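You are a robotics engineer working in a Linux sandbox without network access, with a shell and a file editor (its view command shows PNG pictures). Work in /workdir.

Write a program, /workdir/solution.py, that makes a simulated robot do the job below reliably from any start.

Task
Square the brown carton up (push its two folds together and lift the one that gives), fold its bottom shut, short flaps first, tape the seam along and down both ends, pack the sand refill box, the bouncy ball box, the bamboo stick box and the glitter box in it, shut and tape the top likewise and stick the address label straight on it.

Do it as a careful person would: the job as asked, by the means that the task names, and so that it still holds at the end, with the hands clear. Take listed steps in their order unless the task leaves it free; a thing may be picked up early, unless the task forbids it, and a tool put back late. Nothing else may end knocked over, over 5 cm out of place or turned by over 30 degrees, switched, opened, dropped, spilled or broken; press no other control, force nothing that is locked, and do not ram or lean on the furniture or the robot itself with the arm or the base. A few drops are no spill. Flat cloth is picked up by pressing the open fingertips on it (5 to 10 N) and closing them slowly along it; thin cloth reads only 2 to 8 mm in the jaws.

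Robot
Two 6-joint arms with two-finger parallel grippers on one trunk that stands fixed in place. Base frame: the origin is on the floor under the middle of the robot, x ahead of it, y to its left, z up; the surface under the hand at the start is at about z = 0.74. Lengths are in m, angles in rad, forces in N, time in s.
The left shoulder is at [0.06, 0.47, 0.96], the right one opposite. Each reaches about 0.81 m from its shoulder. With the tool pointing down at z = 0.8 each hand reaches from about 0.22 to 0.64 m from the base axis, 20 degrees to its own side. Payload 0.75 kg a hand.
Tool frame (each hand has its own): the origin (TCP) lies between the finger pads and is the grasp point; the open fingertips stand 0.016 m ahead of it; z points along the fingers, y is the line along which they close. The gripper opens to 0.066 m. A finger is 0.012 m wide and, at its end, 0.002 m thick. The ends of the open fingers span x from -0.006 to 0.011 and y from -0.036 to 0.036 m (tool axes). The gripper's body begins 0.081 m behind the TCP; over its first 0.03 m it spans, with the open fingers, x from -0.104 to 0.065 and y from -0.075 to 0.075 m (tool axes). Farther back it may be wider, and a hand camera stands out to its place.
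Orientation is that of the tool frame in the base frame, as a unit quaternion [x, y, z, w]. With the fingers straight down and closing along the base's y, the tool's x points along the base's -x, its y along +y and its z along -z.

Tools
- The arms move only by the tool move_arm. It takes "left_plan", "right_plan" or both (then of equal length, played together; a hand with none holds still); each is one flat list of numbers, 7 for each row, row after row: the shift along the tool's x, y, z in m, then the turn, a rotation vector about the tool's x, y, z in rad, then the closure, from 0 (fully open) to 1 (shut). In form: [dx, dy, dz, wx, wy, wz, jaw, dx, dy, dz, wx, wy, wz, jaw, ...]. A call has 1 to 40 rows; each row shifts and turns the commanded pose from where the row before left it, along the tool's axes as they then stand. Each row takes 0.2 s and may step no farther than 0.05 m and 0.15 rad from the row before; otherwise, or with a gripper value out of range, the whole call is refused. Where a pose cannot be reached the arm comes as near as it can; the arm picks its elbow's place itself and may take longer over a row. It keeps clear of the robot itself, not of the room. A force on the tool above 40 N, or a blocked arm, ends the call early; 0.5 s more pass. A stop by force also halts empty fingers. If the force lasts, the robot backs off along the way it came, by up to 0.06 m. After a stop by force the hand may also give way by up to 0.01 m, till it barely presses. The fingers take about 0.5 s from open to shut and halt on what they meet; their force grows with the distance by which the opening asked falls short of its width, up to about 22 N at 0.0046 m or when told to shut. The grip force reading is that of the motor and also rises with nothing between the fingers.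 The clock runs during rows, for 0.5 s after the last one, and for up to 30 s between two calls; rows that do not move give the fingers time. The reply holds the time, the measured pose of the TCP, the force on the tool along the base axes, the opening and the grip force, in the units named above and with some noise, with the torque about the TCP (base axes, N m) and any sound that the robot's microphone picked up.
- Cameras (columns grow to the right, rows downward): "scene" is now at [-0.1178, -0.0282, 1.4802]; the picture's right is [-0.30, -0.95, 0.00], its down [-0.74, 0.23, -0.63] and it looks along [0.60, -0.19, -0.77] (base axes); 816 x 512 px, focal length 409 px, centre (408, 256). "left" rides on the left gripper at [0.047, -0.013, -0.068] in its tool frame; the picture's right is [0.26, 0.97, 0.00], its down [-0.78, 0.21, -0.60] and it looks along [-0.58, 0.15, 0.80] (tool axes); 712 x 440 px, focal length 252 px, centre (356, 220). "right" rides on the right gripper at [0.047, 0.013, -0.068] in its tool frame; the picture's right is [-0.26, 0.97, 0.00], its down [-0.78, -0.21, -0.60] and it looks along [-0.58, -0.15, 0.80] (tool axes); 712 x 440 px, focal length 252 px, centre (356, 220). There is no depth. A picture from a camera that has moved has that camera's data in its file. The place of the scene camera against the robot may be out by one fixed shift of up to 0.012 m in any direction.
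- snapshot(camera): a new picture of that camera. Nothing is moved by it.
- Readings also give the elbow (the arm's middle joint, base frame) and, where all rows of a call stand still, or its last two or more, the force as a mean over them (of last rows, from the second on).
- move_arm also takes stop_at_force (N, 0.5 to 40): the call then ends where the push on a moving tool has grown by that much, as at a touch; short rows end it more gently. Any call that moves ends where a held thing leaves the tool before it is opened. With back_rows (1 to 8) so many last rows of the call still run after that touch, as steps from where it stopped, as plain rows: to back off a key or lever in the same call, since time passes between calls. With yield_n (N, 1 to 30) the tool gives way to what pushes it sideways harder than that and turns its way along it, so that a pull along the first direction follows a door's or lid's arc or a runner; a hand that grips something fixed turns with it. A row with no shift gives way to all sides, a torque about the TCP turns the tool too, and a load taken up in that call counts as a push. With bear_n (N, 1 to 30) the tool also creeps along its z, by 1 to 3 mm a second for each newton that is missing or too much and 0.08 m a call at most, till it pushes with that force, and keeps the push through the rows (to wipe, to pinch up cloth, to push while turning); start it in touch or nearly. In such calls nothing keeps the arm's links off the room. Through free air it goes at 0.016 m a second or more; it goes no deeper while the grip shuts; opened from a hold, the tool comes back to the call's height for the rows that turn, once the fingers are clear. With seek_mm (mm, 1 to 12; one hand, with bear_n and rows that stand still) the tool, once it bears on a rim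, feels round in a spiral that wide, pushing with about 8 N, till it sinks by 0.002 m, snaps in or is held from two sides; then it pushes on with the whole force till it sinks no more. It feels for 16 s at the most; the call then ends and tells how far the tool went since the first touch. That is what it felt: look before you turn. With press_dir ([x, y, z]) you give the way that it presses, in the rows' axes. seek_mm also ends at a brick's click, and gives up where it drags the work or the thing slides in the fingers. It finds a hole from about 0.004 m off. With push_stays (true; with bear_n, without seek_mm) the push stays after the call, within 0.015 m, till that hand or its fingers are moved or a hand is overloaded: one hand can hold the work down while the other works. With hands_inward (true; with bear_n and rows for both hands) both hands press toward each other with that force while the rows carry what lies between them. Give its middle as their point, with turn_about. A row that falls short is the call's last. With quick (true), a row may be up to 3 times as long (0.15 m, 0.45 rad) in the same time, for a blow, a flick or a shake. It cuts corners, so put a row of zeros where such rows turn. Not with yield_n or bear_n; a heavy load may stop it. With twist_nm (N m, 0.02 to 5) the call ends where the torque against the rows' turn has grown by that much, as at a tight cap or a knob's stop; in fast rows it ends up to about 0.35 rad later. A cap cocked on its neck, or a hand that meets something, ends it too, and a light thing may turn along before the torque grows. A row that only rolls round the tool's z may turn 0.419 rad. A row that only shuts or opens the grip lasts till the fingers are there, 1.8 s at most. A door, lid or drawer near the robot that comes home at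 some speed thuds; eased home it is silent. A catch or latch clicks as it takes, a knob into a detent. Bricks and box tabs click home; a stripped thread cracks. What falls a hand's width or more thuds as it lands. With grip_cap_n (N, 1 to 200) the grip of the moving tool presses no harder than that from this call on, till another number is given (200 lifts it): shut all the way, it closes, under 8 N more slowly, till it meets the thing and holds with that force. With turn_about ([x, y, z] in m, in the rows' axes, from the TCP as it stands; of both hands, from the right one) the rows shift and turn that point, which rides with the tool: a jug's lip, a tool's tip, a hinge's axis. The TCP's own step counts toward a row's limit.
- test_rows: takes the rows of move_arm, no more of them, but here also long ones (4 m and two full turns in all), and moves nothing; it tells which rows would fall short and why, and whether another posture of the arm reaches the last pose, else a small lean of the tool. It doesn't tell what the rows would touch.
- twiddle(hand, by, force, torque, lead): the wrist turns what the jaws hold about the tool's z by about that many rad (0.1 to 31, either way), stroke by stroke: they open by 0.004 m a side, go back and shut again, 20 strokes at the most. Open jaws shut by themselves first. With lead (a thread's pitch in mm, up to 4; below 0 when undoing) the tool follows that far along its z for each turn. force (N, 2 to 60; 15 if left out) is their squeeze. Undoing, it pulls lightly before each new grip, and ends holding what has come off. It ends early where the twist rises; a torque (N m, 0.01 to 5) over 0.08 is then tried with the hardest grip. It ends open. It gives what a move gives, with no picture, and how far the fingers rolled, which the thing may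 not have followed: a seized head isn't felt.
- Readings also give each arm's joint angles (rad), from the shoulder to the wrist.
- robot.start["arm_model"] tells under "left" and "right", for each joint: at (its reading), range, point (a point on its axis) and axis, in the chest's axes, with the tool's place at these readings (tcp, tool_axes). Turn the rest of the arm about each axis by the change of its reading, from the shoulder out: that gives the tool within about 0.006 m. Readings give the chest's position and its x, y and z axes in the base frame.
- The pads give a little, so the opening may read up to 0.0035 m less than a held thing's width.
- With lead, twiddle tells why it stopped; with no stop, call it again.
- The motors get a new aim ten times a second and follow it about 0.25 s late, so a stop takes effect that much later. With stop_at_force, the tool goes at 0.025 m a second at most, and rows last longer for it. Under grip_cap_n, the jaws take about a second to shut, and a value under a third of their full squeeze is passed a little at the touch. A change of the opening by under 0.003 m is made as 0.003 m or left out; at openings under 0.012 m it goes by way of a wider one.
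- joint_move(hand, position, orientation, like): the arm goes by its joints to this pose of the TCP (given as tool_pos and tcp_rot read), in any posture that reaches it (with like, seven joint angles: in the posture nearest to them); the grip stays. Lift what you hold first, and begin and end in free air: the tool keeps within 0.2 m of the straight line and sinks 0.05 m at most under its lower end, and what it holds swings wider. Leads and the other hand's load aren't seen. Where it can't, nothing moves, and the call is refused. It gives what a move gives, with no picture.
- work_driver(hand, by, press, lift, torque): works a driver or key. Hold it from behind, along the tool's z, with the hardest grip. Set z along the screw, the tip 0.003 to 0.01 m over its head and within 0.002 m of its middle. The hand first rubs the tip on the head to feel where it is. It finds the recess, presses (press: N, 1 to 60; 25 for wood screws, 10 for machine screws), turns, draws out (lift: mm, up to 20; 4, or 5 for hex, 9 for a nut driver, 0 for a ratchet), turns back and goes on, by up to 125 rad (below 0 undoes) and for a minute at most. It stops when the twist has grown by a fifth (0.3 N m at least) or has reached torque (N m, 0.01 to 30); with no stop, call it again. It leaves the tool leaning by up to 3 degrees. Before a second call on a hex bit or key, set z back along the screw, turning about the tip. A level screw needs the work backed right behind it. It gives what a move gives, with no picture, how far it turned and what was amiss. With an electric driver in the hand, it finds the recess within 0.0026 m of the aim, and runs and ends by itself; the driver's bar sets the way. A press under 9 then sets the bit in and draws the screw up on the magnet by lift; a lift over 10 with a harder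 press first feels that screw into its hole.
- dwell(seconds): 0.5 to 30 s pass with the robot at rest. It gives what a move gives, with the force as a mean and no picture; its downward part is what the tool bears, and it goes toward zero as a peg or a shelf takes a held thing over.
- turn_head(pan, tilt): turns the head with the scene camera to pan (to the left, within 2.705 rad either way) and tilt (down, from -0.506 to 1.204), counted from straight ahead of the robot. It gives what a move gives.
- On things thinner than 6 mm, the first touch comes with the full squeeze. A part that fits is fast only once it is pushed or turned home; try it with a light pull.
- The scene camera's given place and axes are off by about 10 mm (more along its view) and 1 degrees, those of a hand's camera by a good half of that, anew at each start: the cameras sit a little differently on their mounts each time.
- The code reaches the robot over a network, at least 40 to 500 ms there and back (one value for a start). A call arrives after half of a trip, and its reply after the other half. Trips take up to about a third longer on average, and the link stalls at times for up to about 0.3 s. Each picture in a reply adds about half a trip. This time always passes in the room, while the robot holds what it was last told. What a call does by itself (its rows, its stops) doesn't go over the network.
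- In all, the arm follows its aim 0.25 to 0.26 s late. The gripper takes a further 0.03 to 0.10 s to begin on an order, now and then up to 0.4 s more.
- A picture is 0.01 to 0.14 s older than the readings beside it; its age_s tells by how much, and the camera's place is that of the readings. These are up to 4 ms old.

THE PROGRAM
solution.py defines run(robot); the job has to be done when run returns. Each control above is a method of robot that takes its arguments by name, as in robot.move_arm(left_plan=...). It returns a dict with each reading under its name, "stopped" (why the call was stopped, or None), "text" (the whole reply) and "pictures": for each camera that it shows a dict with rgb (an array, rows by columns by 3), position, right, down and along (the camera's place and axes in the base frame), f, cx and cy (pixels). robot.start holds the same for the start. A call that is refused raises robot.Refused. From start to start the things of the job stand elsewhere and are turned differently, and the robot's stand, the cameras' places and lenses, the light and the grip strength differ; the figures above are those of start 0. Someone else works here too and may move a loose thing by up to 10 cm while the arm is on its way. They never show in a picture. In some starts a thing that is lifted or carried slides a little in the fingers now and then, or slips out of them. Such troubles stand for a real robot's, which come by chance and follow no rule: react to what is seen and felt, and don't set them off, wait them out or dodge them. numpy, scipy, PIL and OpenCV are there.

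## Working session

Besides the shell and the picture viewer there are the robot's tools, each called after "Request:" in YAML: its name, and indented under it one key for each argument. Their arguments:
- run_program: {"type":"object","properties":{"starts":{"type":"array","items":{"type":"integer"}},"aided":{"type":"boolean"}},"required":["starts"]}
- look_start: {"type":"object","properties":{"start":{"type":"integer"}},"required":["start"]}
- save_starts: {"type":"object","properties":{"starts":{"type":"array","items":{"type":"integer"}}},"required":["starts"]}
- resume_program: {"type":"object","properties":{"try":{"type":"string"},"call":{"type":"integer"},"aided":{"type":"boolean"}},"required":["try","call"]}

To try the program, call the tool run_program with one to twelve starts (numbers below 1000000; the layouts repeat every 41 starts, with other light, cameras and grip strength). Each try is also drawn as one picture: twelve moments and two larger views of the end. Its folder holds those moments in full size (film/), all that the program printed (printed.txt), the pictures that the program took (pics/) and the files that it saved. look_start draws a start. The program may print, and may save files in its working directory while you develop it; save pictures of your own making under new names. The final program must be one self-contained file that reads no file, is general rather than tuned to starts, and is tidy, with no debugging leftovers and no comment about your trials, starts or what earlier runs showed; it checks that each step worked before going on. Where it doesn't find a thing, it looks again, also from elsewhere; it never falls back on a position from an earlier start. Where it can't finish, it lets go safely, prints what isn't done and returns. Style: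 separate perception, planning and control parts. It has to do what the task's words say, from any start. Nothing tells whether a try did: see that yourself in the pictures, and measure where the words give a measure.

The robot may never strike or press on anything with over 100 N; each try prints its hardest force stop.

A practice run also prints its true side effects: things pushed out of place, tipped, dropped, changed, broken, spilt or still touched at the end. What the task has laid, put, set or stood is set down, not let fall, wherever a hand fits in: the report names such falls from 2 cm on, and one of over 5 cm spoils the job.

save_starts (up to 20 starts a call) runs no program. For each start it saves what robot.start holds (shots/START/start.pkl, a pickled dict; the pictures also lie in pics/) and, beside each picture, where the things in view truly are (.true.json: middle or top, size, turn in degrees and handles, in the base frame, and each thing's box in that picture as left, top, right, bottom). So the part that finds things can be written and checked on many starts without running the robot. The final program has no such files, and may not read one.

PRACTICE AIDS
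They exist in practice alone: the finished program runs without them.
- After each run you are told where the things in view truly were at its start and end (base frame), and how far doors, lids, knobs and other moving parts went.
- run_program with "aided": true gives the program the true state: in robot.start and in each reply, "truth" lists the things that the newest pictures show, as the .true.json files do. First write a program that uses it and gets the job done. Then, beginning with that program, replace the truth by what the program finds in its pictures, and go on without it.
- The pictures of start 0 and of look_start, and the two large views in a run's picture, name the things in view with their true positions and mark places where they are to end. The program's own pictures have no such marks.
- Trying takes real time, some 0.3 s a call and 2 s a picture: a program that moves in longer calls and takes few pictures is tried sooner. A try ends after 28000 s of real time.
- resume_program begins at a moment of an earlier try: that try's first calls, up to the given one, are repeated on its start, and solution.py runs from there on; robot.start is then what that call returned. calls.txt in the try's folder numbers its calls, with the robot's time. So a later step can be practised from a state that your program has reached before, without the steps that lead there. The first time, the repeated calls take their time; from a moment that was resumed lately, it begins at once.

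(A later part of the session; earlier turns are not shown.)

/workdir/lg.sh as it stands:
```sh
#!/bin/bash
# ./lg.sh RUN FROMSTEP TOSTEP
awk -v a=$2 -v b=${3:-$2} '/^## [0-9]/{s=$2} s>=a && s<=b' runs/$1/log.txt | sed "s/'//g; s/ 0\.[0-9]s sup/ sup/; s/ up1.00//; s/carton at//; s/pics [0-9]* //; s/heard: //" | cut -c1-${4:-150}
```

View /workdir/runs/078_start13/film.png

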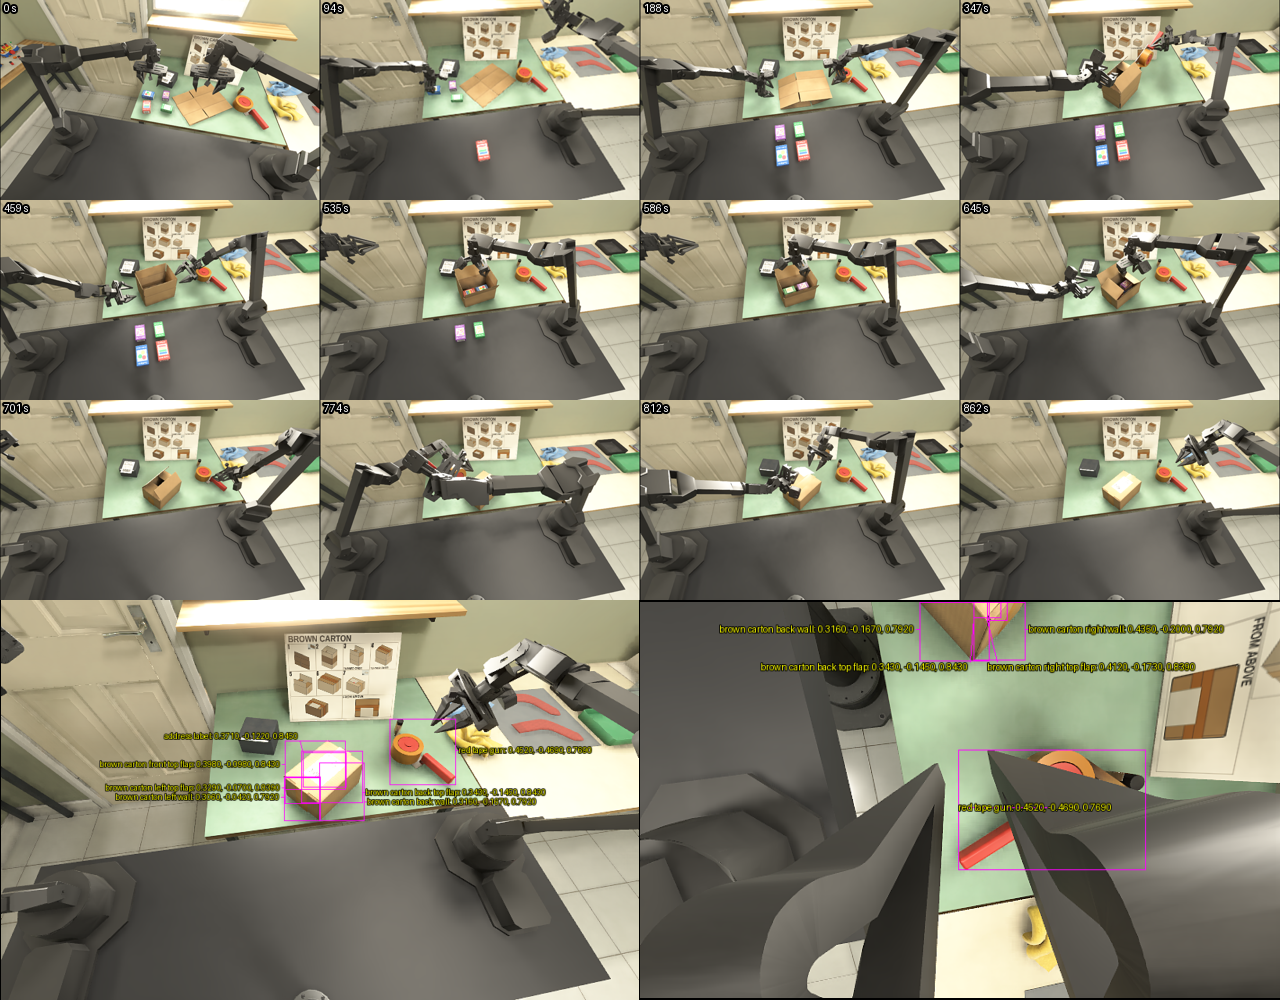

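```bash
cd /workdir; for n in 14 22 28; do echo == $n; ./lg.sh 078_start$n 5 6 170 | grep -v "roll \[\|rip\|moved.*err" | head -22; done; grep -h "gun in hand" runs/078_start*/log.txt | cut -c1-120
```

```text
== 14
## 5 fold the bottoms long flaps: t307 call 168 real 528
t316 slr sup0.87 [369 -121 861] yaw132 th87 fl[70 -0 74 -2] err [5 4 -1]0.6 th-0 [-3 1 1 1] 
t353 slr sup0.85 [374 -123 861] yaw132 th90 fl[87 51 87 36] err [5 5 -1]0.4 th-1 [-4 -2 -1 1] 
## 6 tape the bottom: t353 call 191 real 616
t385 sl sup0.83 [374 -123 861] yaw132 th90 fl[87 51 87 36] err [6 4 -1]-0.1 th-0 [-6 -2 -5 1] 
t385 gun in hand: tilt 56.7 at [46 -0 5] o22 f22 true tilt 58.6 (world 97) roller off [-4 3 3]
!! TROUBLE t385 tape the bottom the tape gun has slipped in the fingers []
t413 s sup0.89 [375 -122 861] yaw132 th90 fl[87 51 87 36] err [6 4 -1]0.3 th-0 [-8 1 -5 -1] 
t439 sl sup0.82 [374 -123 861] yaw132 th90 fl[87 51 87 36] err [6 4 -1]-0.1 th-0 [-9 -1 -7 0] 
t439 gun in hand: tilt 53.2 at [46 -0 1] o22 f22 true tilt 55.3 (world 96) roller off [-3 1 3]
!! TROUBLE t439 tape the bottom the tape gun has slipped in the fingers []
t466 s sup0.89 [374 -122 861] yaw132 th90 fl[87 51 87 36] err [6 4 -1]0.3 th-0 [-9 1 -6 -1] 
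t491 sl sup0.84 [374 -123 861] yaw132 th90 fl[87 51 87 36] err [6 4 -1]-0.1 th-0 [-9 -1 -7 0] 
t491 gun in hand: tilt 54.4 at [46 -1 3] o22 f22 true tilt 56.8 (world 96) roller off [-4 1 1]
!! TROUBLE t491 tape the bottom the tape gun has slipped in the fingers []
t519 s sup0.90 [375 -122 861] yaw132 th90 fl[87 51 87 36] err [6 4 -1]0.3 th-0 [-9 1 -6 -1] 
t542 sl sup0.85 [374 -123 861] yaw132 th90 fl[87 51 87 36] err [6 4 -1]-0.1 th-0 [-9 -1 -7 0] 
t542 gun in hand: tilt 53.6 at [48 -0 1] o22 f22 true tilt 55.9 (world 96) roller off [-3 2 2]
!! TROUBLE t542 tape the bottom the tape gun has slipped in the fingers []
t570 s sup0.90 [375 -122 861] yaw132 th90 fl[87 51 87 36] err [6 4 -1]0.3 th-0 [-9 1 -6 -1] 
== 22
## 5 fold the bottoms long flaps: t304 call 177 real 554
t315 slr sup0.71 [360 -135 861] yaw134 th87 fl[47 -1 74 -1] err [-5 -3 -1]-0.2 th-0 [17 1 -1 -1] 
t349 slr sup0.70 [370 -141 861] yaw135 th89 fl[88 52 87 36] err [-4 -2 -1]-0.7 th-0 [-5 -1 -1 1] 
## 6 tape the bottom: t349 call 200 real 638
t356 slr sup0.72 [370 -141 861] yaw135 th89 fl[88 52 87 36] err [-6 -3 -1]-1.1 th0 [-6 1 -0 0] 
t367 slr sup0.78 [349 -141 861] yaw130 th89 fl[88 51 87 35] err [-6 -2 -1]-1.1 th0 [-8 0 -1 0] 
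t399 sl sup0.73 [349 -141 861] yaw130 th89 fl[88 51 87 35] err [-3 -2 -1]-2.3 th-1 [-11 -0 -0 -2] 
t399 gun in hand: tilt 53.7 at [46 -0 1] o22 f26 true tilt 54.2 (world 95) roller off [-1 3 -11]
!! TROUBLE t399 tape the bottom the tape gun has slipped in the fingers []
t428 s sup0.86 [348 -141 861] yaw130 th89 fl[88 51 87 35] err [-2 -2 -1]-2.0 th-0 [-12 -1 1 -1] 
t452 sl sup0.70 [349 -141 861] yaw130 th89 fl[88 51 87 35] err [-3 -2 -1]-2.1 th-1 [-12 -2 0 -2] 
t452 gun in hand: tilt 54.7 at [47 -0 2] o22 f26 true tilt 55.4 (world 97) roller off [-1 4 -12]
!! TROUBLE t452 tape the bottom the tape gun has slipped in the fingers []
t481 s sup0.87 [348 -141 861] yaw130 th89 fl[88 51 87 35] err [-2 -2 -1]-2.2 th-0 [-13 -2 1 -1] 
t508 sl sup0.69 [349 -141 861] yaw130 th89 fl[88 51 87 35] err [-3 -2 -1]-1.7 th-0 [-13 -3 0 -1] 
t508 gun in hand: tilt 53.9 at [47 -0 1] o22 f26 true tilt 54.9 (world 97) roller off [-1 4 -12]
!! TROUBLE t508 tape the bottom the tape gun has slipped in the fingers []
t536 s sup0.85 [348 -141 861] yaw130 th89 fl[88 51 87 35] err [-2 -2 -1]-2.1 th-0 [-13 -1 1 -1] 
t561 sl sup0.70 [349 -141 861] yaw130 th89 fl[88 51 87 35] err [-3 -3 -1]-1.6 th-0 [-13 -3 0 -1] 
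t561 gun in hand: tilt 54.7 at [47 -0 2] o22 f26 true tilt 55.5 (world 97) roller off [-0 1 -12]
!! TROUBLE t561 tape the bottom the tape gun has slipped in the fingers []
t590 s sup0.87 [348 -141 861] yaw130 th89 fl[88 51 87 35] err [-2 -2 -1]-2.1 th-0 [-13 -1 1 -1] 
== 28
## 5 fold the bottoms long flaps: t280 call 178 real 540
t289 slr sup0.76 [375 -118 861] yaw129 th89 fl[65 0 71 0] err [2 -0 -1]1.0 th-1 [-2 1 1 0] 
t320 slr sup0.77 [385 -116 861] yaw131 th90 fl[87 49 86 36] err [1 1 -1]0.7 th-1 [-6 -6 -1 2] 
## 6 tape the bottom: t320 call 201 real 616
t348 sl sup0.85 [385 -116 861] yaw131 th90 fl[87 49 86 36] err [2 0 -1]0.0 th-1 [-7 -4 -1 1] 
t348 gun in hand: tilt 55.4 at [49 0 3] o22 f33 true tilt 56.6 (world 97) roller off [-3 3 -2]
!! TROUBLE t348 tape the bottom the tape gun has slipped in the fingers []
t373 s sup0.90 [385 -116 861] yaw131 th90 fl[87 49 86 36] err [3 1 -1]0.0 th-0 [-7 2 -1 0] 
t395 sl sup0.87 [385 -116 861] yaw131 th90 fl[87 49 86 36] err [2 0 -1]-0.0 th-1 [-8 2 -1 1] 
t395 gun in hand: tilt 37.4 at [52 1 7] o22 f33 true tilt 38.4 (world 89) roller off [-3 4 -2]
   t447.9 snap
t450 sl sup0.69 [382 -118 861] yaw131 th90 fl[90 90 90 90] err [0 -0 -1]0.5 th-1 [-0 -2 -0 -2] 
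t377 gun in hand: tilt 38.8 at [51 -0 6] o22 f32 true tilt 39.1 (world 88) roller off [-4 2 -2]
t755 gun in hand: tilt 37.7 at [52 -0 5] o22 f32 true tilt 38.2 (world 88) roller off [-4 2 -2]
t868 gun in hand: tilt 38.4 at [49 -0 1] o22 f32 true tilt 39.0 (world 88) roller off [-4 0 -2]
t346 gun in hand: tilt 41.3 at [48 -0 1] o22 f22 true tilt 40.7 (world 90) roller off [-5 1 -1]
t716 gun in hand: tilt 39.7 at [49 -0 3] o22 f22 true tilt 39.9 (world 89) roller off [-5 4 -4]
t385 gun in hand: tilt 56.7 at [46 -0 5] o22 f22 true tilt 58.6 (world 97) roller off [-4 3 3]
t439 gun in hand: tilt 53.2 at [46 -0 1] o22 f22 true tilt 55.3 (world 96) roller off [-3 1 3]
t491 gun in hand: tilt 54.4 at [46 -1 3] o22 f22 true tilt 56.8 (world 96) roller off [-4 1 1]
t542 gun in hand: tilt 53.6 at [48 -0 1] o22 f22 true tilt 55.9 (world 96) roller off [-3 2 2]
t389 gun in hand: tilt 37.0 at [48 -0 6] o22 f33 true tilt 37.9 (world 88) roller off [-1 -3 -8]
t801 gun in hand: tilt 37.3 at [49 -1 6] o22 f33 true tilt 38.1 (world 89) roller off [-1 -3 -7]
t339 gun in hand: tilt 37.7 at [48 0 7] o22 f33 true tilt 38.6 (world 89) roller off [1 1 -9]
t707 gun in hand: tilt 38.7 at [48 0 6] o22 f33 true tilt 38.9 (world 89) roller off [0 -0 -6]
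t335 gun in hand: tilt 38.3 at [52 -0 3] o22 f29 true tilt 38.8 (world 88) roller off [-5 6 5]
t695 gun in hand: tilt 38.6 at [51 -0 4] o22 f29 true tilt 39.5 (world 89) roller off [-5 5 3]
t327 gun in hand: tilt 40.1 at [50 0 5] o22 f33 true tilt 38.7 (world 90) roller off [3 -0 2]
t682 gun in hand: tilt 39.5 at [48 0 6] o22 f33 true tilt 39.2 (world 90) roller off [2 -0 1]
t399 gun in hand: tilt 53.7 at [46 -0 1] o22 f26 true tilt 54.2 (world 95) roller off [-1 3 -11]
t452 gun in hand: tilt 54.7 at [47 -0 2] o22 f26 true tilt 55.4 (world 97) roller off [-1 4 -12]
t508 gun in hand: tilt 53.9 at [47 -0 1] o22 f26 true tilt 54.9 (world 97) roller off [-1 4 -12]
t561 gun in hand: tilt 54.7 at [47 -0 2] o22 f26 true tilt 55.5 (world 97) roller off [-0 1 -12]
t355 gun in hand: tilt 39.2 at [52 1 1] o22 f33 true tilt 37.8 (world 88) roller off [-2 5 -5]
t726 gun in hand: tilt 39.1 at [50 0 2] o22 f33 true tilt 37.7 (world 89) roller off [-3 6 -5]
t348 gun in hand: tilt 55.4 at [49 0 3] o22 f33 true tilt 56.6 (world 97) roller off [-3 3 -2]
t395 gun in hand: tilt 37.4 at [52 1 7] o22 f33 true tilt 38.4 (world 89) roller off [-3 4 -2]
t746 gun in hand: tilt 37.5 at [51 0 6] o22 f33 true tilt 39.0 (world 89) roller off [-4 3 -4]
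```

```bash
cd /workdir; for n in 15 20; do echo == $n; ./lg.sh 078_start$n 2 3 190 | grep -v "moved.*err" | head -24; done; sed -n 95,196p src/ways.py;  sed -n 217,412p src/ways.py
```

```text
== 15
## 2 square the carton up: t214 call 103 real 344
t218 slr sup0.84 [363 -180 746] yaw91 up-0.00 th2 fl[0 0 -0 0] err [3 3 -0]0.3 th-0 [0 0 0 0] 
t236 slr sup0.84 [368 -158 779] yaw91 up-0.00 th30 fl[0 0 -0 0] err [3 3 -0]0.4 th-0 [0 0 0 0] 
t248 slr sup0.82 [369 -161 775] yaw92 up-0.00 th27 fl[0 0 -0 0] err [3 3 -0]0.4 th-0 [0 0 0 0] 
t254 slr sup0.82 [369 -161 775] yaw92 up-0.00 th27 fl[0 0 -0 0] err [3 3 -0]0.4 th-0 [0 0 0 0] 
t296 slr sup0.67 [367 -161 819] yaw94 up0.00 th104 fl[0 0 -0 0] err [7 4 -9]1.6 th3 [0 -0 0 0] 
## 3 stand the carton up: t296 call 146 real 513
   t308.5 STOP stopped in row 15 (right hand): the force on the tool passed its limit at 46 N (the readings are from after th
!! TROUBLE t311 stand the carton up an arm was stopped on its way [carry:2162, reach_carton:1916, reach:1910, begin:1802, travel:1785, _unhindered:1790]
t322 sr sup0.41 [433 -144 814] yaw129 up0.00 th92 fl[0 1 -1 0] err [1 -19 -0]-85.7 th19 [0 -1 1 -0] BAD
!! TROUBLE t322 stand the carton up the left hand cannot get at its work [carry:2162, reach_carton:1916, reach:1910, begin:1801]
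t335 s sup0.54 [433 -144 814] yaw129 up0.00 th92 fl[0 1 -1 0] err [-1 -24 -0]-88.8 th20 [0 -1 1 -0] BAD
!! TROUBLE t335 stand the carton up the left hand cannot get at its work [carry:2162, reach_carton:1916, reach:1910, begin:1801]
t348 s sup0.54 [433 -144 814] yaw129 up0.00 th92 fl[0 1 -1 0] err [-0 -24 -0]-88.7 th20 [0 -1 1 -0] BAD
!! TROUBLE t348 stand the carton up the left hand cannot get at its work [carry:2162, reach_carton:1916, reach:1910, begin:1801]
t360 s sup0.52 [433 -144 814] yaw129 up0.00 th92 fl[0 1 -1 0] err [-0 -23 -0]-88.6 th20 [0 -1 1 -0] BAD
== 20
## 2 square the carton up: t163 call 104 real 276
t167 slr sup0.91 [379 -144 746] yaw93 up-0.00 th2 fl[0 0 -0 0] err [-1 -1 -0]-0.3 th-0 [0 0 0 0] 
t180 slr sup0.94 [379 -124 778] yaw93 up-0.00 th29 fl[0 0 -0 0] err [-0 -0 -0]-0.4 th-1 [0 -0 0 0] 
t188 slr sup0.90 [381 -124 774] yaw93 up-0.00 th26 fl[0 0 -0 0] err [-1 -1 -0]-0.4 th-0 [0 0 0 0] 
t192 slr sup0.87 [381 -124 774] yaw93 up-0.00 th26 fl[0 0 -0 0] err [-1 -1 -0]-0.8 th1 [0 0 0 0] 
t227 slr sup0.66 [381 -125 819] yaw94 up0.01 th103 fl[-0 1 -0 0] err [5 -1 -9]0.5 th4 [0 -1 0 0] 
## 3 stand the carton up: t227 call 146 real 415
   t237.2 STOP stopped in row 15 (right hand): the force on the tool passed its limit at 49 N (the readings are from after th
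!! TROUBLE t239 stand the carton up an arm was stopped on its way [carry:2162, reach_carton:1916, reach:1910, begin:1802, travel:1785, _unhindered:1790]
t248 s sup0.94 [388 -159 813] yaw126 up0.00 th86 fl[0 1 -1 0] err [-2 -0 -0]-0.5 th-0 [-0 -1 1 0] 
!! TROUBLE t248 stand the carton up the left hand cannot get at its work [carry:2162, reach_carton:1916, reach:1910, begin:1801]
t255 s sup0.94 [388 -159 813] yaw126 up0.00 th86 fl[0 1 -1 0] err [-1 -0 -0]-0.5 th-0 [-0 -1 1 0] 
!! TROUBLE t255 stand the carton up the left hand cannot get at its work [carry:2162, reach_carton:1916, reach:1910, begin:1801]
t261 sr sup0.82 [388 -159 813] yaw126 up0.00 th86 fl[0 1 -1 0] err [-2 0 -0]-0.6 th-0 [-0 -1 1 0] 
!! TROUBLE t261 stand the carton up the left hand cannot get at its work [carry:2162, reach_carton:1916, reach:1910, begin:1801]
t268 s sup0.94 [388 -159 813] yaw126 up0.00 th86 fl[0 1 -1 0] err [-1 -0 -0]-0.5 th-0 [-0 -1 1 0] 
        toward = rot_z(azimuth) @ EX
        first = at(top, leaning(toward, tilt, -camera * toward))
        yield [first] + steps(first, shifted(first, shift), 0.01), [backed(first, 0.04), first, shifted(first, shift)]


def nudge_merit(room, name, grips, spots, shift):
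    """How well a box can be slid by `shift` and then be taken."""
    box = room.boxes[name]
    way = [Box(shifted(box.frame, s * shift), box.size) for s in np.linspace(0.25, 1, 6)]
    outline = np.vstack([(b.corners() + b.corners()[k] * s) / (1 + s) for b in way for k in EDGE_ENDS for s in (0, 1)])
    merit = min(clearance(outline, room.blocks(name, "table")) / 0.005, room.inside_table(way[-1].corners()) / 0.01)
    if merit > 0:
        merit = min(merit, plan_transfer(way[-1], HANDS, grips, spots, room.blocks(name, "table"), room.blocks(name))[0])
    return merit


def flat_outline(ground):
    s = np.linspace(-1, 1, 15)[:, None]
    rim = np.vstack([sign * e + s * f for sign in (1, -1) for e, f in ((EX, EY), (EY, EX))])
    return apply(ground, rim * (HIGH + FLAP, LONG + WIDE + BOARD, 0) + (0, -WIDE, 0.005))


def drag_runs(way):
    """Options for pressing open fingers on the flat carton and sliding it along a close run of places."""
    for tilt, toward, yaw in product((0, 25), (1, -1), (0, np.pi, np.pi / 2, -np.pi / 2)):
        if tilt or toward > 0:
            press = at((0, -0.09, 2 * BOARD), rot_z(yaw) @ leaning(toward * EX, tilt, EX))
            run = [ground @ press for ground in way]
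            yield run, [lifted(run[0], 0.05), *run[::3], run[-1], lifted(run[-1], 0.05)]


def poke(ground, hand, y, z, tilt=17):
    """Open fingertips against a fold of the lying carton."""
    out = SIDE[hand] * EY
    if hand == "left":
        return ground @ at((0, y + 0.0115, z), leaning(out, tilt, out), (0.006, 0, TIP))
    return ground @ at((0, y, z), leaning(out, tilt, out), (-0.006, 0, TIP))


def bend(ground, skew, out=0.0):
    """The right hand at the upper right fold of the lying carton, opened by `skew` degrees."""
    s = rad(skew)
    return poke(ground, "right", -WALL - 2 * WIDE * np.cos(s) - out, 2 * WIDE * np.sin(s) - 0.0105)


def squeeze_runs(ground):
    left, right = partial(poke, ground, "left"), partial(poke, ground, "right")
    return ([left(0.113, 0.06), left(0.111, -0.01), left(0.09, -0.012), left(0.1, -0.005, 40), left(0.13, 0.03, 35)],
            [right(-0.26, 0.06), right(-0.256, 0.005), right(-0.21, 0.005), bend(ground, 40), bend(ground, 80)])


def straddle(ground, flip, skew):
    """The right hand astride the upper right fold: one fingertip on the top wall, the other on the end wall."""
    s, tilt = rad(skew), np.interp(skew, (90, OVER_BENT), (40, 22))
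    depth = ASTRIDE * np.sin(rad(tilt)) - BOARD
    lower = vec(0, -WALL - 2 * WIDE * np.cos(s) + depth * min(1 / np.tan(s), np.tan(rad(tilt))), BOARD + 2 * WIDE * np.sin(s) - depth)
    return ground @ at(lower + ASTRIDE / 2 * rot_x(rad(tilt)) @ EY, leaning(-EY, tilt, flip * EX))


def stop_at_fold(ground, out, z):
    return poke(ground, "left", WALL + out, z, 42)


def bending_options(ground, skew):
    def own(flip):
        return [backed(straddle(ground, flip, skew), 0.04)] + [straddle(ground, flip, s) for s in (skew, 60, 92, OVER_BENT)]

    return {"left": [(None, [stop_at_fold(ground, *spot) for spot in ((0.01, 0.04), (0, 0.003), (0.05, 0.03), (0.13, 0.07))])],
            "right": [(flip, own(flip)) for flip in (1, -1)]}


def carton_room(carton, blocks):
    corners = carton.panels()
    return clearance([corners + s * (corners[:, k] - corners) for s in (0.25, 0.5, 0.75, 1) for k in EDGE_ENDS], blocks)


def squeeze_merit(room, ground):
    """How well the flat carton can be squared up and stood up where it lies."""
    blocks, outline = room.blocks("carton", "table"), flat_outline(ground)
    merit = min(clearance(outline, blocks) / 0.015, 2 + room.inside_table(outline) / 0.03)
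    for skew in (35, 65, 92, 110, OVER_BENT):
        if merit > 0:
            merit = min(merit, carton_room(Carton.lying_on(ground, rad(skew)), blocks) / 0.015)
    for hand, run in zip(HANDS, squeeze_runs(ground)):
        if merit > 0:
            merit = min(merit, best_merit(hand, run, blocks), choose(hand, bending_options(ground, 30)[hand], blocks)[0])
    if merit > 0.25:
        for hand, options in standing_up(Carton.lying_on(ground, np.pi / 2), SHUTTING_PLACE).items():
            merit = min(merit, 0.2 + choose(hand, options, blocks)[0])
    return merit


def best_place(merit_of, places, enough=0.7):
    """The first of the places that is good enough, or else the best."""
    best = (-np.inf, None)
    for place in places:
        best = max(best, (merit_of(place), place), key=lambda k: k[0])
        if best[0] >= enough:
            break
    return best


class Clamp:
    """One hand's part in carrying the carton between open fingertips on its end walls.

    The way lists (carton, share of the way that is done). `roll` turns the hand about the carton's length, away from
    its +z end, and `leans` tilt it toward that side, from the start to the end.
    """

    SQUEEZE = {"left": 0.005, "right": 0.014}

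    def __init__(self, hand, way, height, roll, flip, *leans):
        up = rot_x(rad(roll)) @ EZ

        def hold(carton, share, out):
            b, s = rad(np.interp(share, np.linspace(0, 1, len(leans)), leans)), SIDE[hand]
            wall = carton.frame @ pose((s * LONG, 0, height), rot_z(carton.skew - np.pi / 2))
            R = axes(-s * EX * np.cos(b) - up * np.sin(b), flip * cross(EX, up))
            return wall @ at((s * (BOARD + max(out, 0) + 0.006 * abs(np.sin(b))), 0, 0), R), s * min(out, 0) * carton.frame[:3, 0]

        self.before = [shifted(*hold(*way[0], out)) for out in (0.032, 0.012)]
        self.run = [shifted(*hold(*stage, -self.SQUEEZE[hand])) for stage in way]
        self.after = [shifted(*hold(*way[-1], out)) for out in (0.012, 0.035)]

    def option(self):
        return self, [self.before[0], *self.run[::2], self.after[1]]


def clamps(way, height, left, right):
    """Each hand's options for a carry; `left` and `right` list (roll, flip, leans)."""
    return {hand: [Clamp(hand, way, height, *kind).option() for kind in kinds] for hand, kinds in zip(HANDS, (left, right))}


def staged(frames, skews):
    """A close run through four frames, each with the share that is done of the way from the second to the third."""
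    rise, cross_over, sink = (steps(A, B, 0.02, 0.08) for A, B in zip(frames, frames[1:]))
    way = ([(T, 0) for T in frames[:1] + rise] + [(T, (i + 1) / len(cross_over)) for i, T in enumerate(cross_over)]
           + [(T, 1) for T in sink])
    return [(Carton(T, np.interp(share, (0, 1), skews)), share) for T, share in way]


def standing_up(carton, place):
    frame, goal = carton.frame, level(*place[:2, 3], ON_FLAPS + 0.001, yaw_of(place))
    way = staged([frame, lifted(frame, ON_FLAPS + 0.031 - frame[2, 3]), lifted(goal, 0.03), goal], (carton.skew, np.pi / 2))
    return clamps(way, 0, [(45, 1, 16), (45, 1, 26)], [(-45, 1, -16, 16), (-45, 1, -28, 16), (-45, 1, -30, 30)])


def turning_over(carton, place):
    depth = 0.033
    first, last = carton.frame @ pose((0, 0, -depth)), level(*place[:2, 3], ON_BOTTOM + depth + 0.002, yaw_of(place))
    way = []
    for s in np.linspace(0, 1, 45):
        share = np.clip((s - 0.15) / 0.7, 0, 1)
        axis = blend(first, last, share)
        axis[2, 3] = np.interp(s, (0, 0.15, 0.4, 0.6, 0.85, 1),
                               (first[2, 3], first[2, 3] + 0.04, 0.905, 0.905, last[2, 3] + 0.04, last[2, 3]))
        way.append((Carton(axis @ pose(R=rot_x(-np.pi * np.clip((s - 0.1) / 0.8, 0, 1))) @ pose((0, 0, depth))), share))
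    return clamps(way, -depth, [(0, 1, 34, 6, -28), (0, 1, 34, 30, -38), (0, 1, 46, 14, -32)], [(0, 1, 46, 38, -24), (0, 1, 40, 25, -30)])


LEVEL_CLAMPS = [(0, flip, lean) for lean, flip in product((45, 35, 55), (1, -1))]


def sliding(carton, place, height):
    frame, goal = carton.frame, level(*place[:2, 3], carton.frame[2, 3], yaw_of(place))
    way = staged([frame, lifted(frame, 0.003), lifted(goal, 0.003), goal], (carton.skew, np.pi / 2))
    return clamps(way, height, LEVEL_CLAMPS, LEVEL_CLAMPS)


def shearing(carton, place, beyond, rows):
    """Skew the standing carton beyond square, keep it so for some rows, and set it square at the place."""
    def at_skew(frame, skew):
        return Carton(lifted(frame, 0.003) @ pose(R=rot_z(-0.6 * (skew - np.pi / 2))), skew)

    bent = at_skew(place, np.pi / 2 + beyond)
    keys = [carton, Carton(lifted(carton.frame, 0.003), carton.skew), bent, at_skew(place, np.pi / 2), Carton(place)]
    way = [carton]
    for a, b in zip(keys, keys[1:]):
        n = max(len(steps(a.frame, b.frame, 0.02, 0.08)), int(np.ceil(abs(b.skew - a.skew) / 0.1)))
        way += [Carton(blend(a.frame, b.frame, s), a.skew + s * (b.skew - a.skew)) for s in np.arange(1, n + 1) / n]
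        way += [b] * rows * (b is bent)
    return clamps([(stage, 0) for stage in way], 0, LEVEL_CLAMPS, LEVEL_CLAMPS)


def on_flap(out, half, drop, angle, radius, off):
    """A point beside a flap folded by `angle`: `radius` from its hinge and `off` outside it (rim frame)."""
    f = rad(angle)
    return out * (half - radius * np.sin(f) + off * np.cos(f)) + EZ * (radius * np.cos(f) + off * np.sin(f) - drop)


def push_short(rim, hand, angle):
    out = SIDE[hand] * EX
    radius = np.interp(angle, (0, 50, 90, 110), (0.047, 0.04, 0.034, 0.03))
    return rim @ at(on_flap(out, LONG, BOARD, angle, radius, 0.0075), leaning(out, 35, -out))


def hold_shorts(rim, yaw, angle):
    """The right hand with one open fingertip on its short flap and the other over the far one."""
    p = on_flap(-EX, LONG, BOARD, angle, 0.06, 0.002) + (0.036 - 0.035 * np.sin(rad(yaw))) * EY
    return rim @ at(p, leaning(EY, 3, rot_z(rad(yaw)) @ -EY), (0, 0.035, TIP))


def press_short(rim, angle, y=-0.04):
    """The left hand, open round the far long flap, with its inner fingertip on its short flap."""
    return rim @ at(on_flap(EX, LONG, BOARD, angle, 0.038, 0.009) + (y - 0.033) * EY, leaning(EX, 65, EX))


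def on_far_hinge(rim, angle):
    return rim @ pose((0, -WIDE - BOARD / 2, 0), rot_x(-rad(angle)))


def pinch_far(rim, angle):
    """The left hand on the near end of the far long flap."""
    return on_far_hinge(rim, angle) @ pose((0.078, 0, 0.047), leaning(EX, 68, EX))


def push_near(rim, yaw, angle, x=0.05):
    """The right hand on the outside of the near long flap, by default opposite the left hand's pinch."""
    p = on_flap(EY, WIDE + BOARD / 2, 0, angle, 0.055 - 0.0001 * angle, 0.008) + x * EX
    return rim @ at(p, leaning((-0.8, 1, 0), 36, rot_z(rad(22 if yaw > 0 else -48)) @ -EY))


def spread_far(rim, angle):
    """The left hand on the upper edge of the far long flap."""
    return on_far_hinge(rim, angle) @ at((0.03, 0, 0.049), leaning(EX, 55, EX))


def spread_near(rim, angle):
    """The right hand's shut fingers on the inside of the near long flap."""
    p = on_flap(EY, WIDE + BOARD / 2, 0, angle, 0.052, -0.005) + (-0.035, 0.00028 * max(0, -angle), 0)
    return rim @ at(p, leaning((-1, -0.7, 0), 38, EX))


def spreading_runs(rim, far_angle=0):
    far, own = partial(spread_far, rim), partial(spread_near, rim)
    return ([backed(far(far_angle), 0.07), far(far_angle), far(-53), backed(far(-25), 0.07)],
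            [lifted(own(35), 0.06), own(35), own(-60)])


def hold_longs(rim, z, x=0.048, y=0.0):
    return rim @ at((x, y, z), leaning(EX, 66, EX))


def holding_run(rim):
    """The left hand's open fingertips from above the long flaps down onto them."""
    return [hold_longs(rim, 0.085, 0.06, -0.006), hold_longs(rim, 0.03, 0.055, -0.004), hold_longs(rim, 0.004)]


def hold_beside_seam(rim, z):
    toward = vec(0.5, -1, 0)
    return rim @ at((0.016, -0.054, z), leaning(toward, 52, -toward))


TAPE_FROM, TAPE_DOWN, CLIMB = -0.042, -0.047, -63  # where the strip begins and ends below the rim; the gun's pitch on the first wall
SECOND_TAPE_DOWN = -0.039  # the top's strip ends where the bottom's comes up the wall
ON_WALL, ON_TOP = WALL + ROLLER_RADIUS, BOARD / 2 + ROLLER_RADIUS
TAPE_KEYS = [(-0.15, -0.025, CLIMB), (-ON_WALL, TAPE_FROM, CLIMB), (-ON_WALL, 0, CLIMB), (-0.09, ON_TOP, 0), (0.02, ON_TOP, 10),
             (0.095, ON_TOP, 22), (0.128, 0.012, 62), (ON_WALL, TAPE_DOWN, 62), (0.15, TAPE_DOWN, 40), (0.17, 0.08, 30)]


def gun_at(rim, x, z, pitch, y=0.0):
    """The gun's frame with its roller at (x, y, z) over the seam, tipped along the seam by `pitch`."""
    c, s = np.cos(rad(pitch)), np.sin(rad(pitch))
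    ahead, side = -EZ * c - EX * s, EZ * s - EX * c
    return rim @ at((x, y, z), np.column_stack([ahead, side, cross(ahead, side)]), ROLLER)


def taping_run(rim, grip):
    return [gun_at(rim, *key) @ grip for key in TAPE_KEYS]


def gun_lifting(gun, yaw, roll, pitch):
    """The gun's frames as it is stood up on its roller, which keeps its weight from twisting it in the fingers."""
    pinch, frames = apply(gun, GUN_PINCH), []
    for s in np.linspace(0, 1, 8):
        T = at(pinch, gun[:3, :3] @ rot_z(rad(yaw)) @ rot_y(s * rad(pitch)) @ rot_x(s * rad(roll)), GUN_PINCH)
        lowest = min(apply(T, middle + (0, 0, TABLE - GUN_Z))[2] - radius * np.hypot(*T[2, :2])
                     for middle, radius in ((ROLLER, ROLLER_RADIUS), (ROLL, ROLL_RADIUS)))
        frames.append(lifted(T, gun[2, 3] - GUN_Z + TABLE - lowest))
    return frames + [lifted(frames[-1], 0.05)]


GUN_LIFTS = [(yaw, *tip) for yaw in (0, 7, -7, 14, -14) for tip in ((50, 28), (35, 45), (-50, 28), (-35, 45))]


def over_gun(grip, by):
    return lifted(backed(grip, 0.35 * by), 0.73 * by)


def gun_options(gun, grip):
    """Options for the run from above the lying gun, onto it, and up with it."""
    def run(kind):
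        poses = [frame @ grip for frame in gun_lifting(gun, *kind)]
        return [over_gun(poses[0], 0.045)] + poses

    return [(kind, run(kind)) for kind in GUN_LIFTS]
```

```bash
cd /workdir; wc -l src/*.py; ./lg.sh 078_start15 3 3 220 | head -40; sed -n '140,156p' runs/078_start15/calls.txt | cut -c1-400
```

```text
   266 src/ctl.py
   233 src/dev.py
    19 src/head.py
   709 src/job.py
   167 src/kin.py
   131 src/plan.py
   635 src/see.py
   493 src/ways.py
   138 src/world.py
  2791 total
## 3 stand the carton up: t296 call 146 real 513
   t308.5 STOP stopped in row 15 (right hand): the force on the tool passed its limit at 46 N (the readings are from after th
!! TROUBLE t311 stand the carton up an arm was stopped on its way [carry:2162, reach_carton:1916, reach:1910, begin:1802, travel:1785, _unhindered:1790]
t322 sr sup0.41 [433 -144 814] yaw129 up0.00 th92 fl[0 1 -1 0] err [1 -19 -0]-85.7 th19 [0 -1 1 -0] BAD
t322 s sup0.89 gun moved [0 -0 0]0.2 err [6 3 0]0.6
t322 s sup0.90 sand r [-12 -53 851] moved [5 2 0]0.5 err [5 1 0]0.5
t322 s sup0.89 bamboo [-15 38 848] moved [2 3 0]0.3 err [4 2 0]0.3
t322 s sup0.85 glitte [83 -54 849] moved [2 1 0]-0.3 err [4 2 0]-0.3
t322 s sup0.85 bouncy [86 37 850] moved [5 2 0]-0.1 err [3 2 0]-0.1
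!! TROUBLE t322 stand the carton up the left hand cannot get at its work [carry:2162, reach_carton:1916, reach:1910, begin:1801]
t335 s sup0.54 [433 -144 814] yaw129 up0.00 th92 fl[0 1 -1 0] err [-1 -24 -0]-88.8 th20 [0 -1 1 -0] BAD
t335 s sup0.90 gun moved [-0 0 0]-0.0 err [6 3 0]0.5
t335 s sup0.90 sand r [-12 -53 851] moved [-0 0 0]-0.1 err [5 1 0]0.5
t335 s sup0.89 bamboo [-15 38 848] moved [0 0 0]0.0 err [4 2 0]0.3
t335 s sup0.82 glitte [83 -54 849] moved [-0 -0 0]0.1 err [4 2 0]-0.3
t335 s sup0.85 bouncy [86 37 850] moved [-0 0 0]0.1 err [3 2 0]-0.1
!! TROUBLE t335 stand the carton up the left hand cannot get at its work [carry:2162, reach_carton:1916, reach:1910, begin:1801]
t348 s sup0.54 [433 -144 814] yaw129 up0.00 th92 fl[0 1 -1 0] err [-0 -24 -0]-88.7 th20 [0 -1 1 -0] BAD
t348 s sup0.90 gun moved [0 -0 0]-0.0 err [6 3 0]0.5
t348 s sup0.90 sand r [-12 -53 851] moved [0 -0 0]0.1 err [5 1 0]0.5
t348 s sup0.89 bamboo [-15 38 848] moved [-0 0 0]-0.0 err [4 2 0]0.3
t348 s sup0.82 glitte [83 -54 849] moved [-0 -0 0]-0.1 err [4 2 0]-0.4
t348 s sup0.85 bouncy [86 37 850] moved [0 0 0]0.0 err [3 2 0]-0.1
!! TROUBLE t348 stand the carton up the left hand cannot get at its work [carry:2162, reach_carton:1916, reach:1910, begin:1801]
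t360 s sup0.52 [433 -144 814] yaw129 up0.00 th92 fl[0 1 -1 0] err [-0 -23 -0]-88.6 th20 [0 -1 1 -0] BAD
t360 s sup0.89 gun moved [-0 -0 0]0.0 err [6 3 0]0.6
t360 s sup0.90 sand r [-12 -53 851] moved [0 0 0]0.0 err [5 1 0]0.5
t360 s sup0.89 bamboo [-15 38 848] moved [0 -0 0]-0.0 err [4 2 0]0.3
t360 s sup0.85 glitte [83 -54 849] moved [0 0 0]-0.1 err [4 2 0]-0.4
t360 s sup0.85 bouncy [86 37 850] moved [-0 -0 0]-0.1 err [3 2 0]-0.1
140 271.9 s move_arm
141 290.9 s dwell
142 293.8 s move_arm
143 295.6 s move_arm
144 296.1 s snapshot
145 296.7 s snapshot
146 297.4 s snapshot
147 300.0 s move_arm
148 301.7 s joint_move
149 304.6 s move_arm
150 308.5 s move_arm
151 309.6 s joint_move
152 310.9 s joint_move
153 312.2 s move_arm
154 313.9 s move_arm
155 315.3 s move_arm
156 317.0 s move_arm
```

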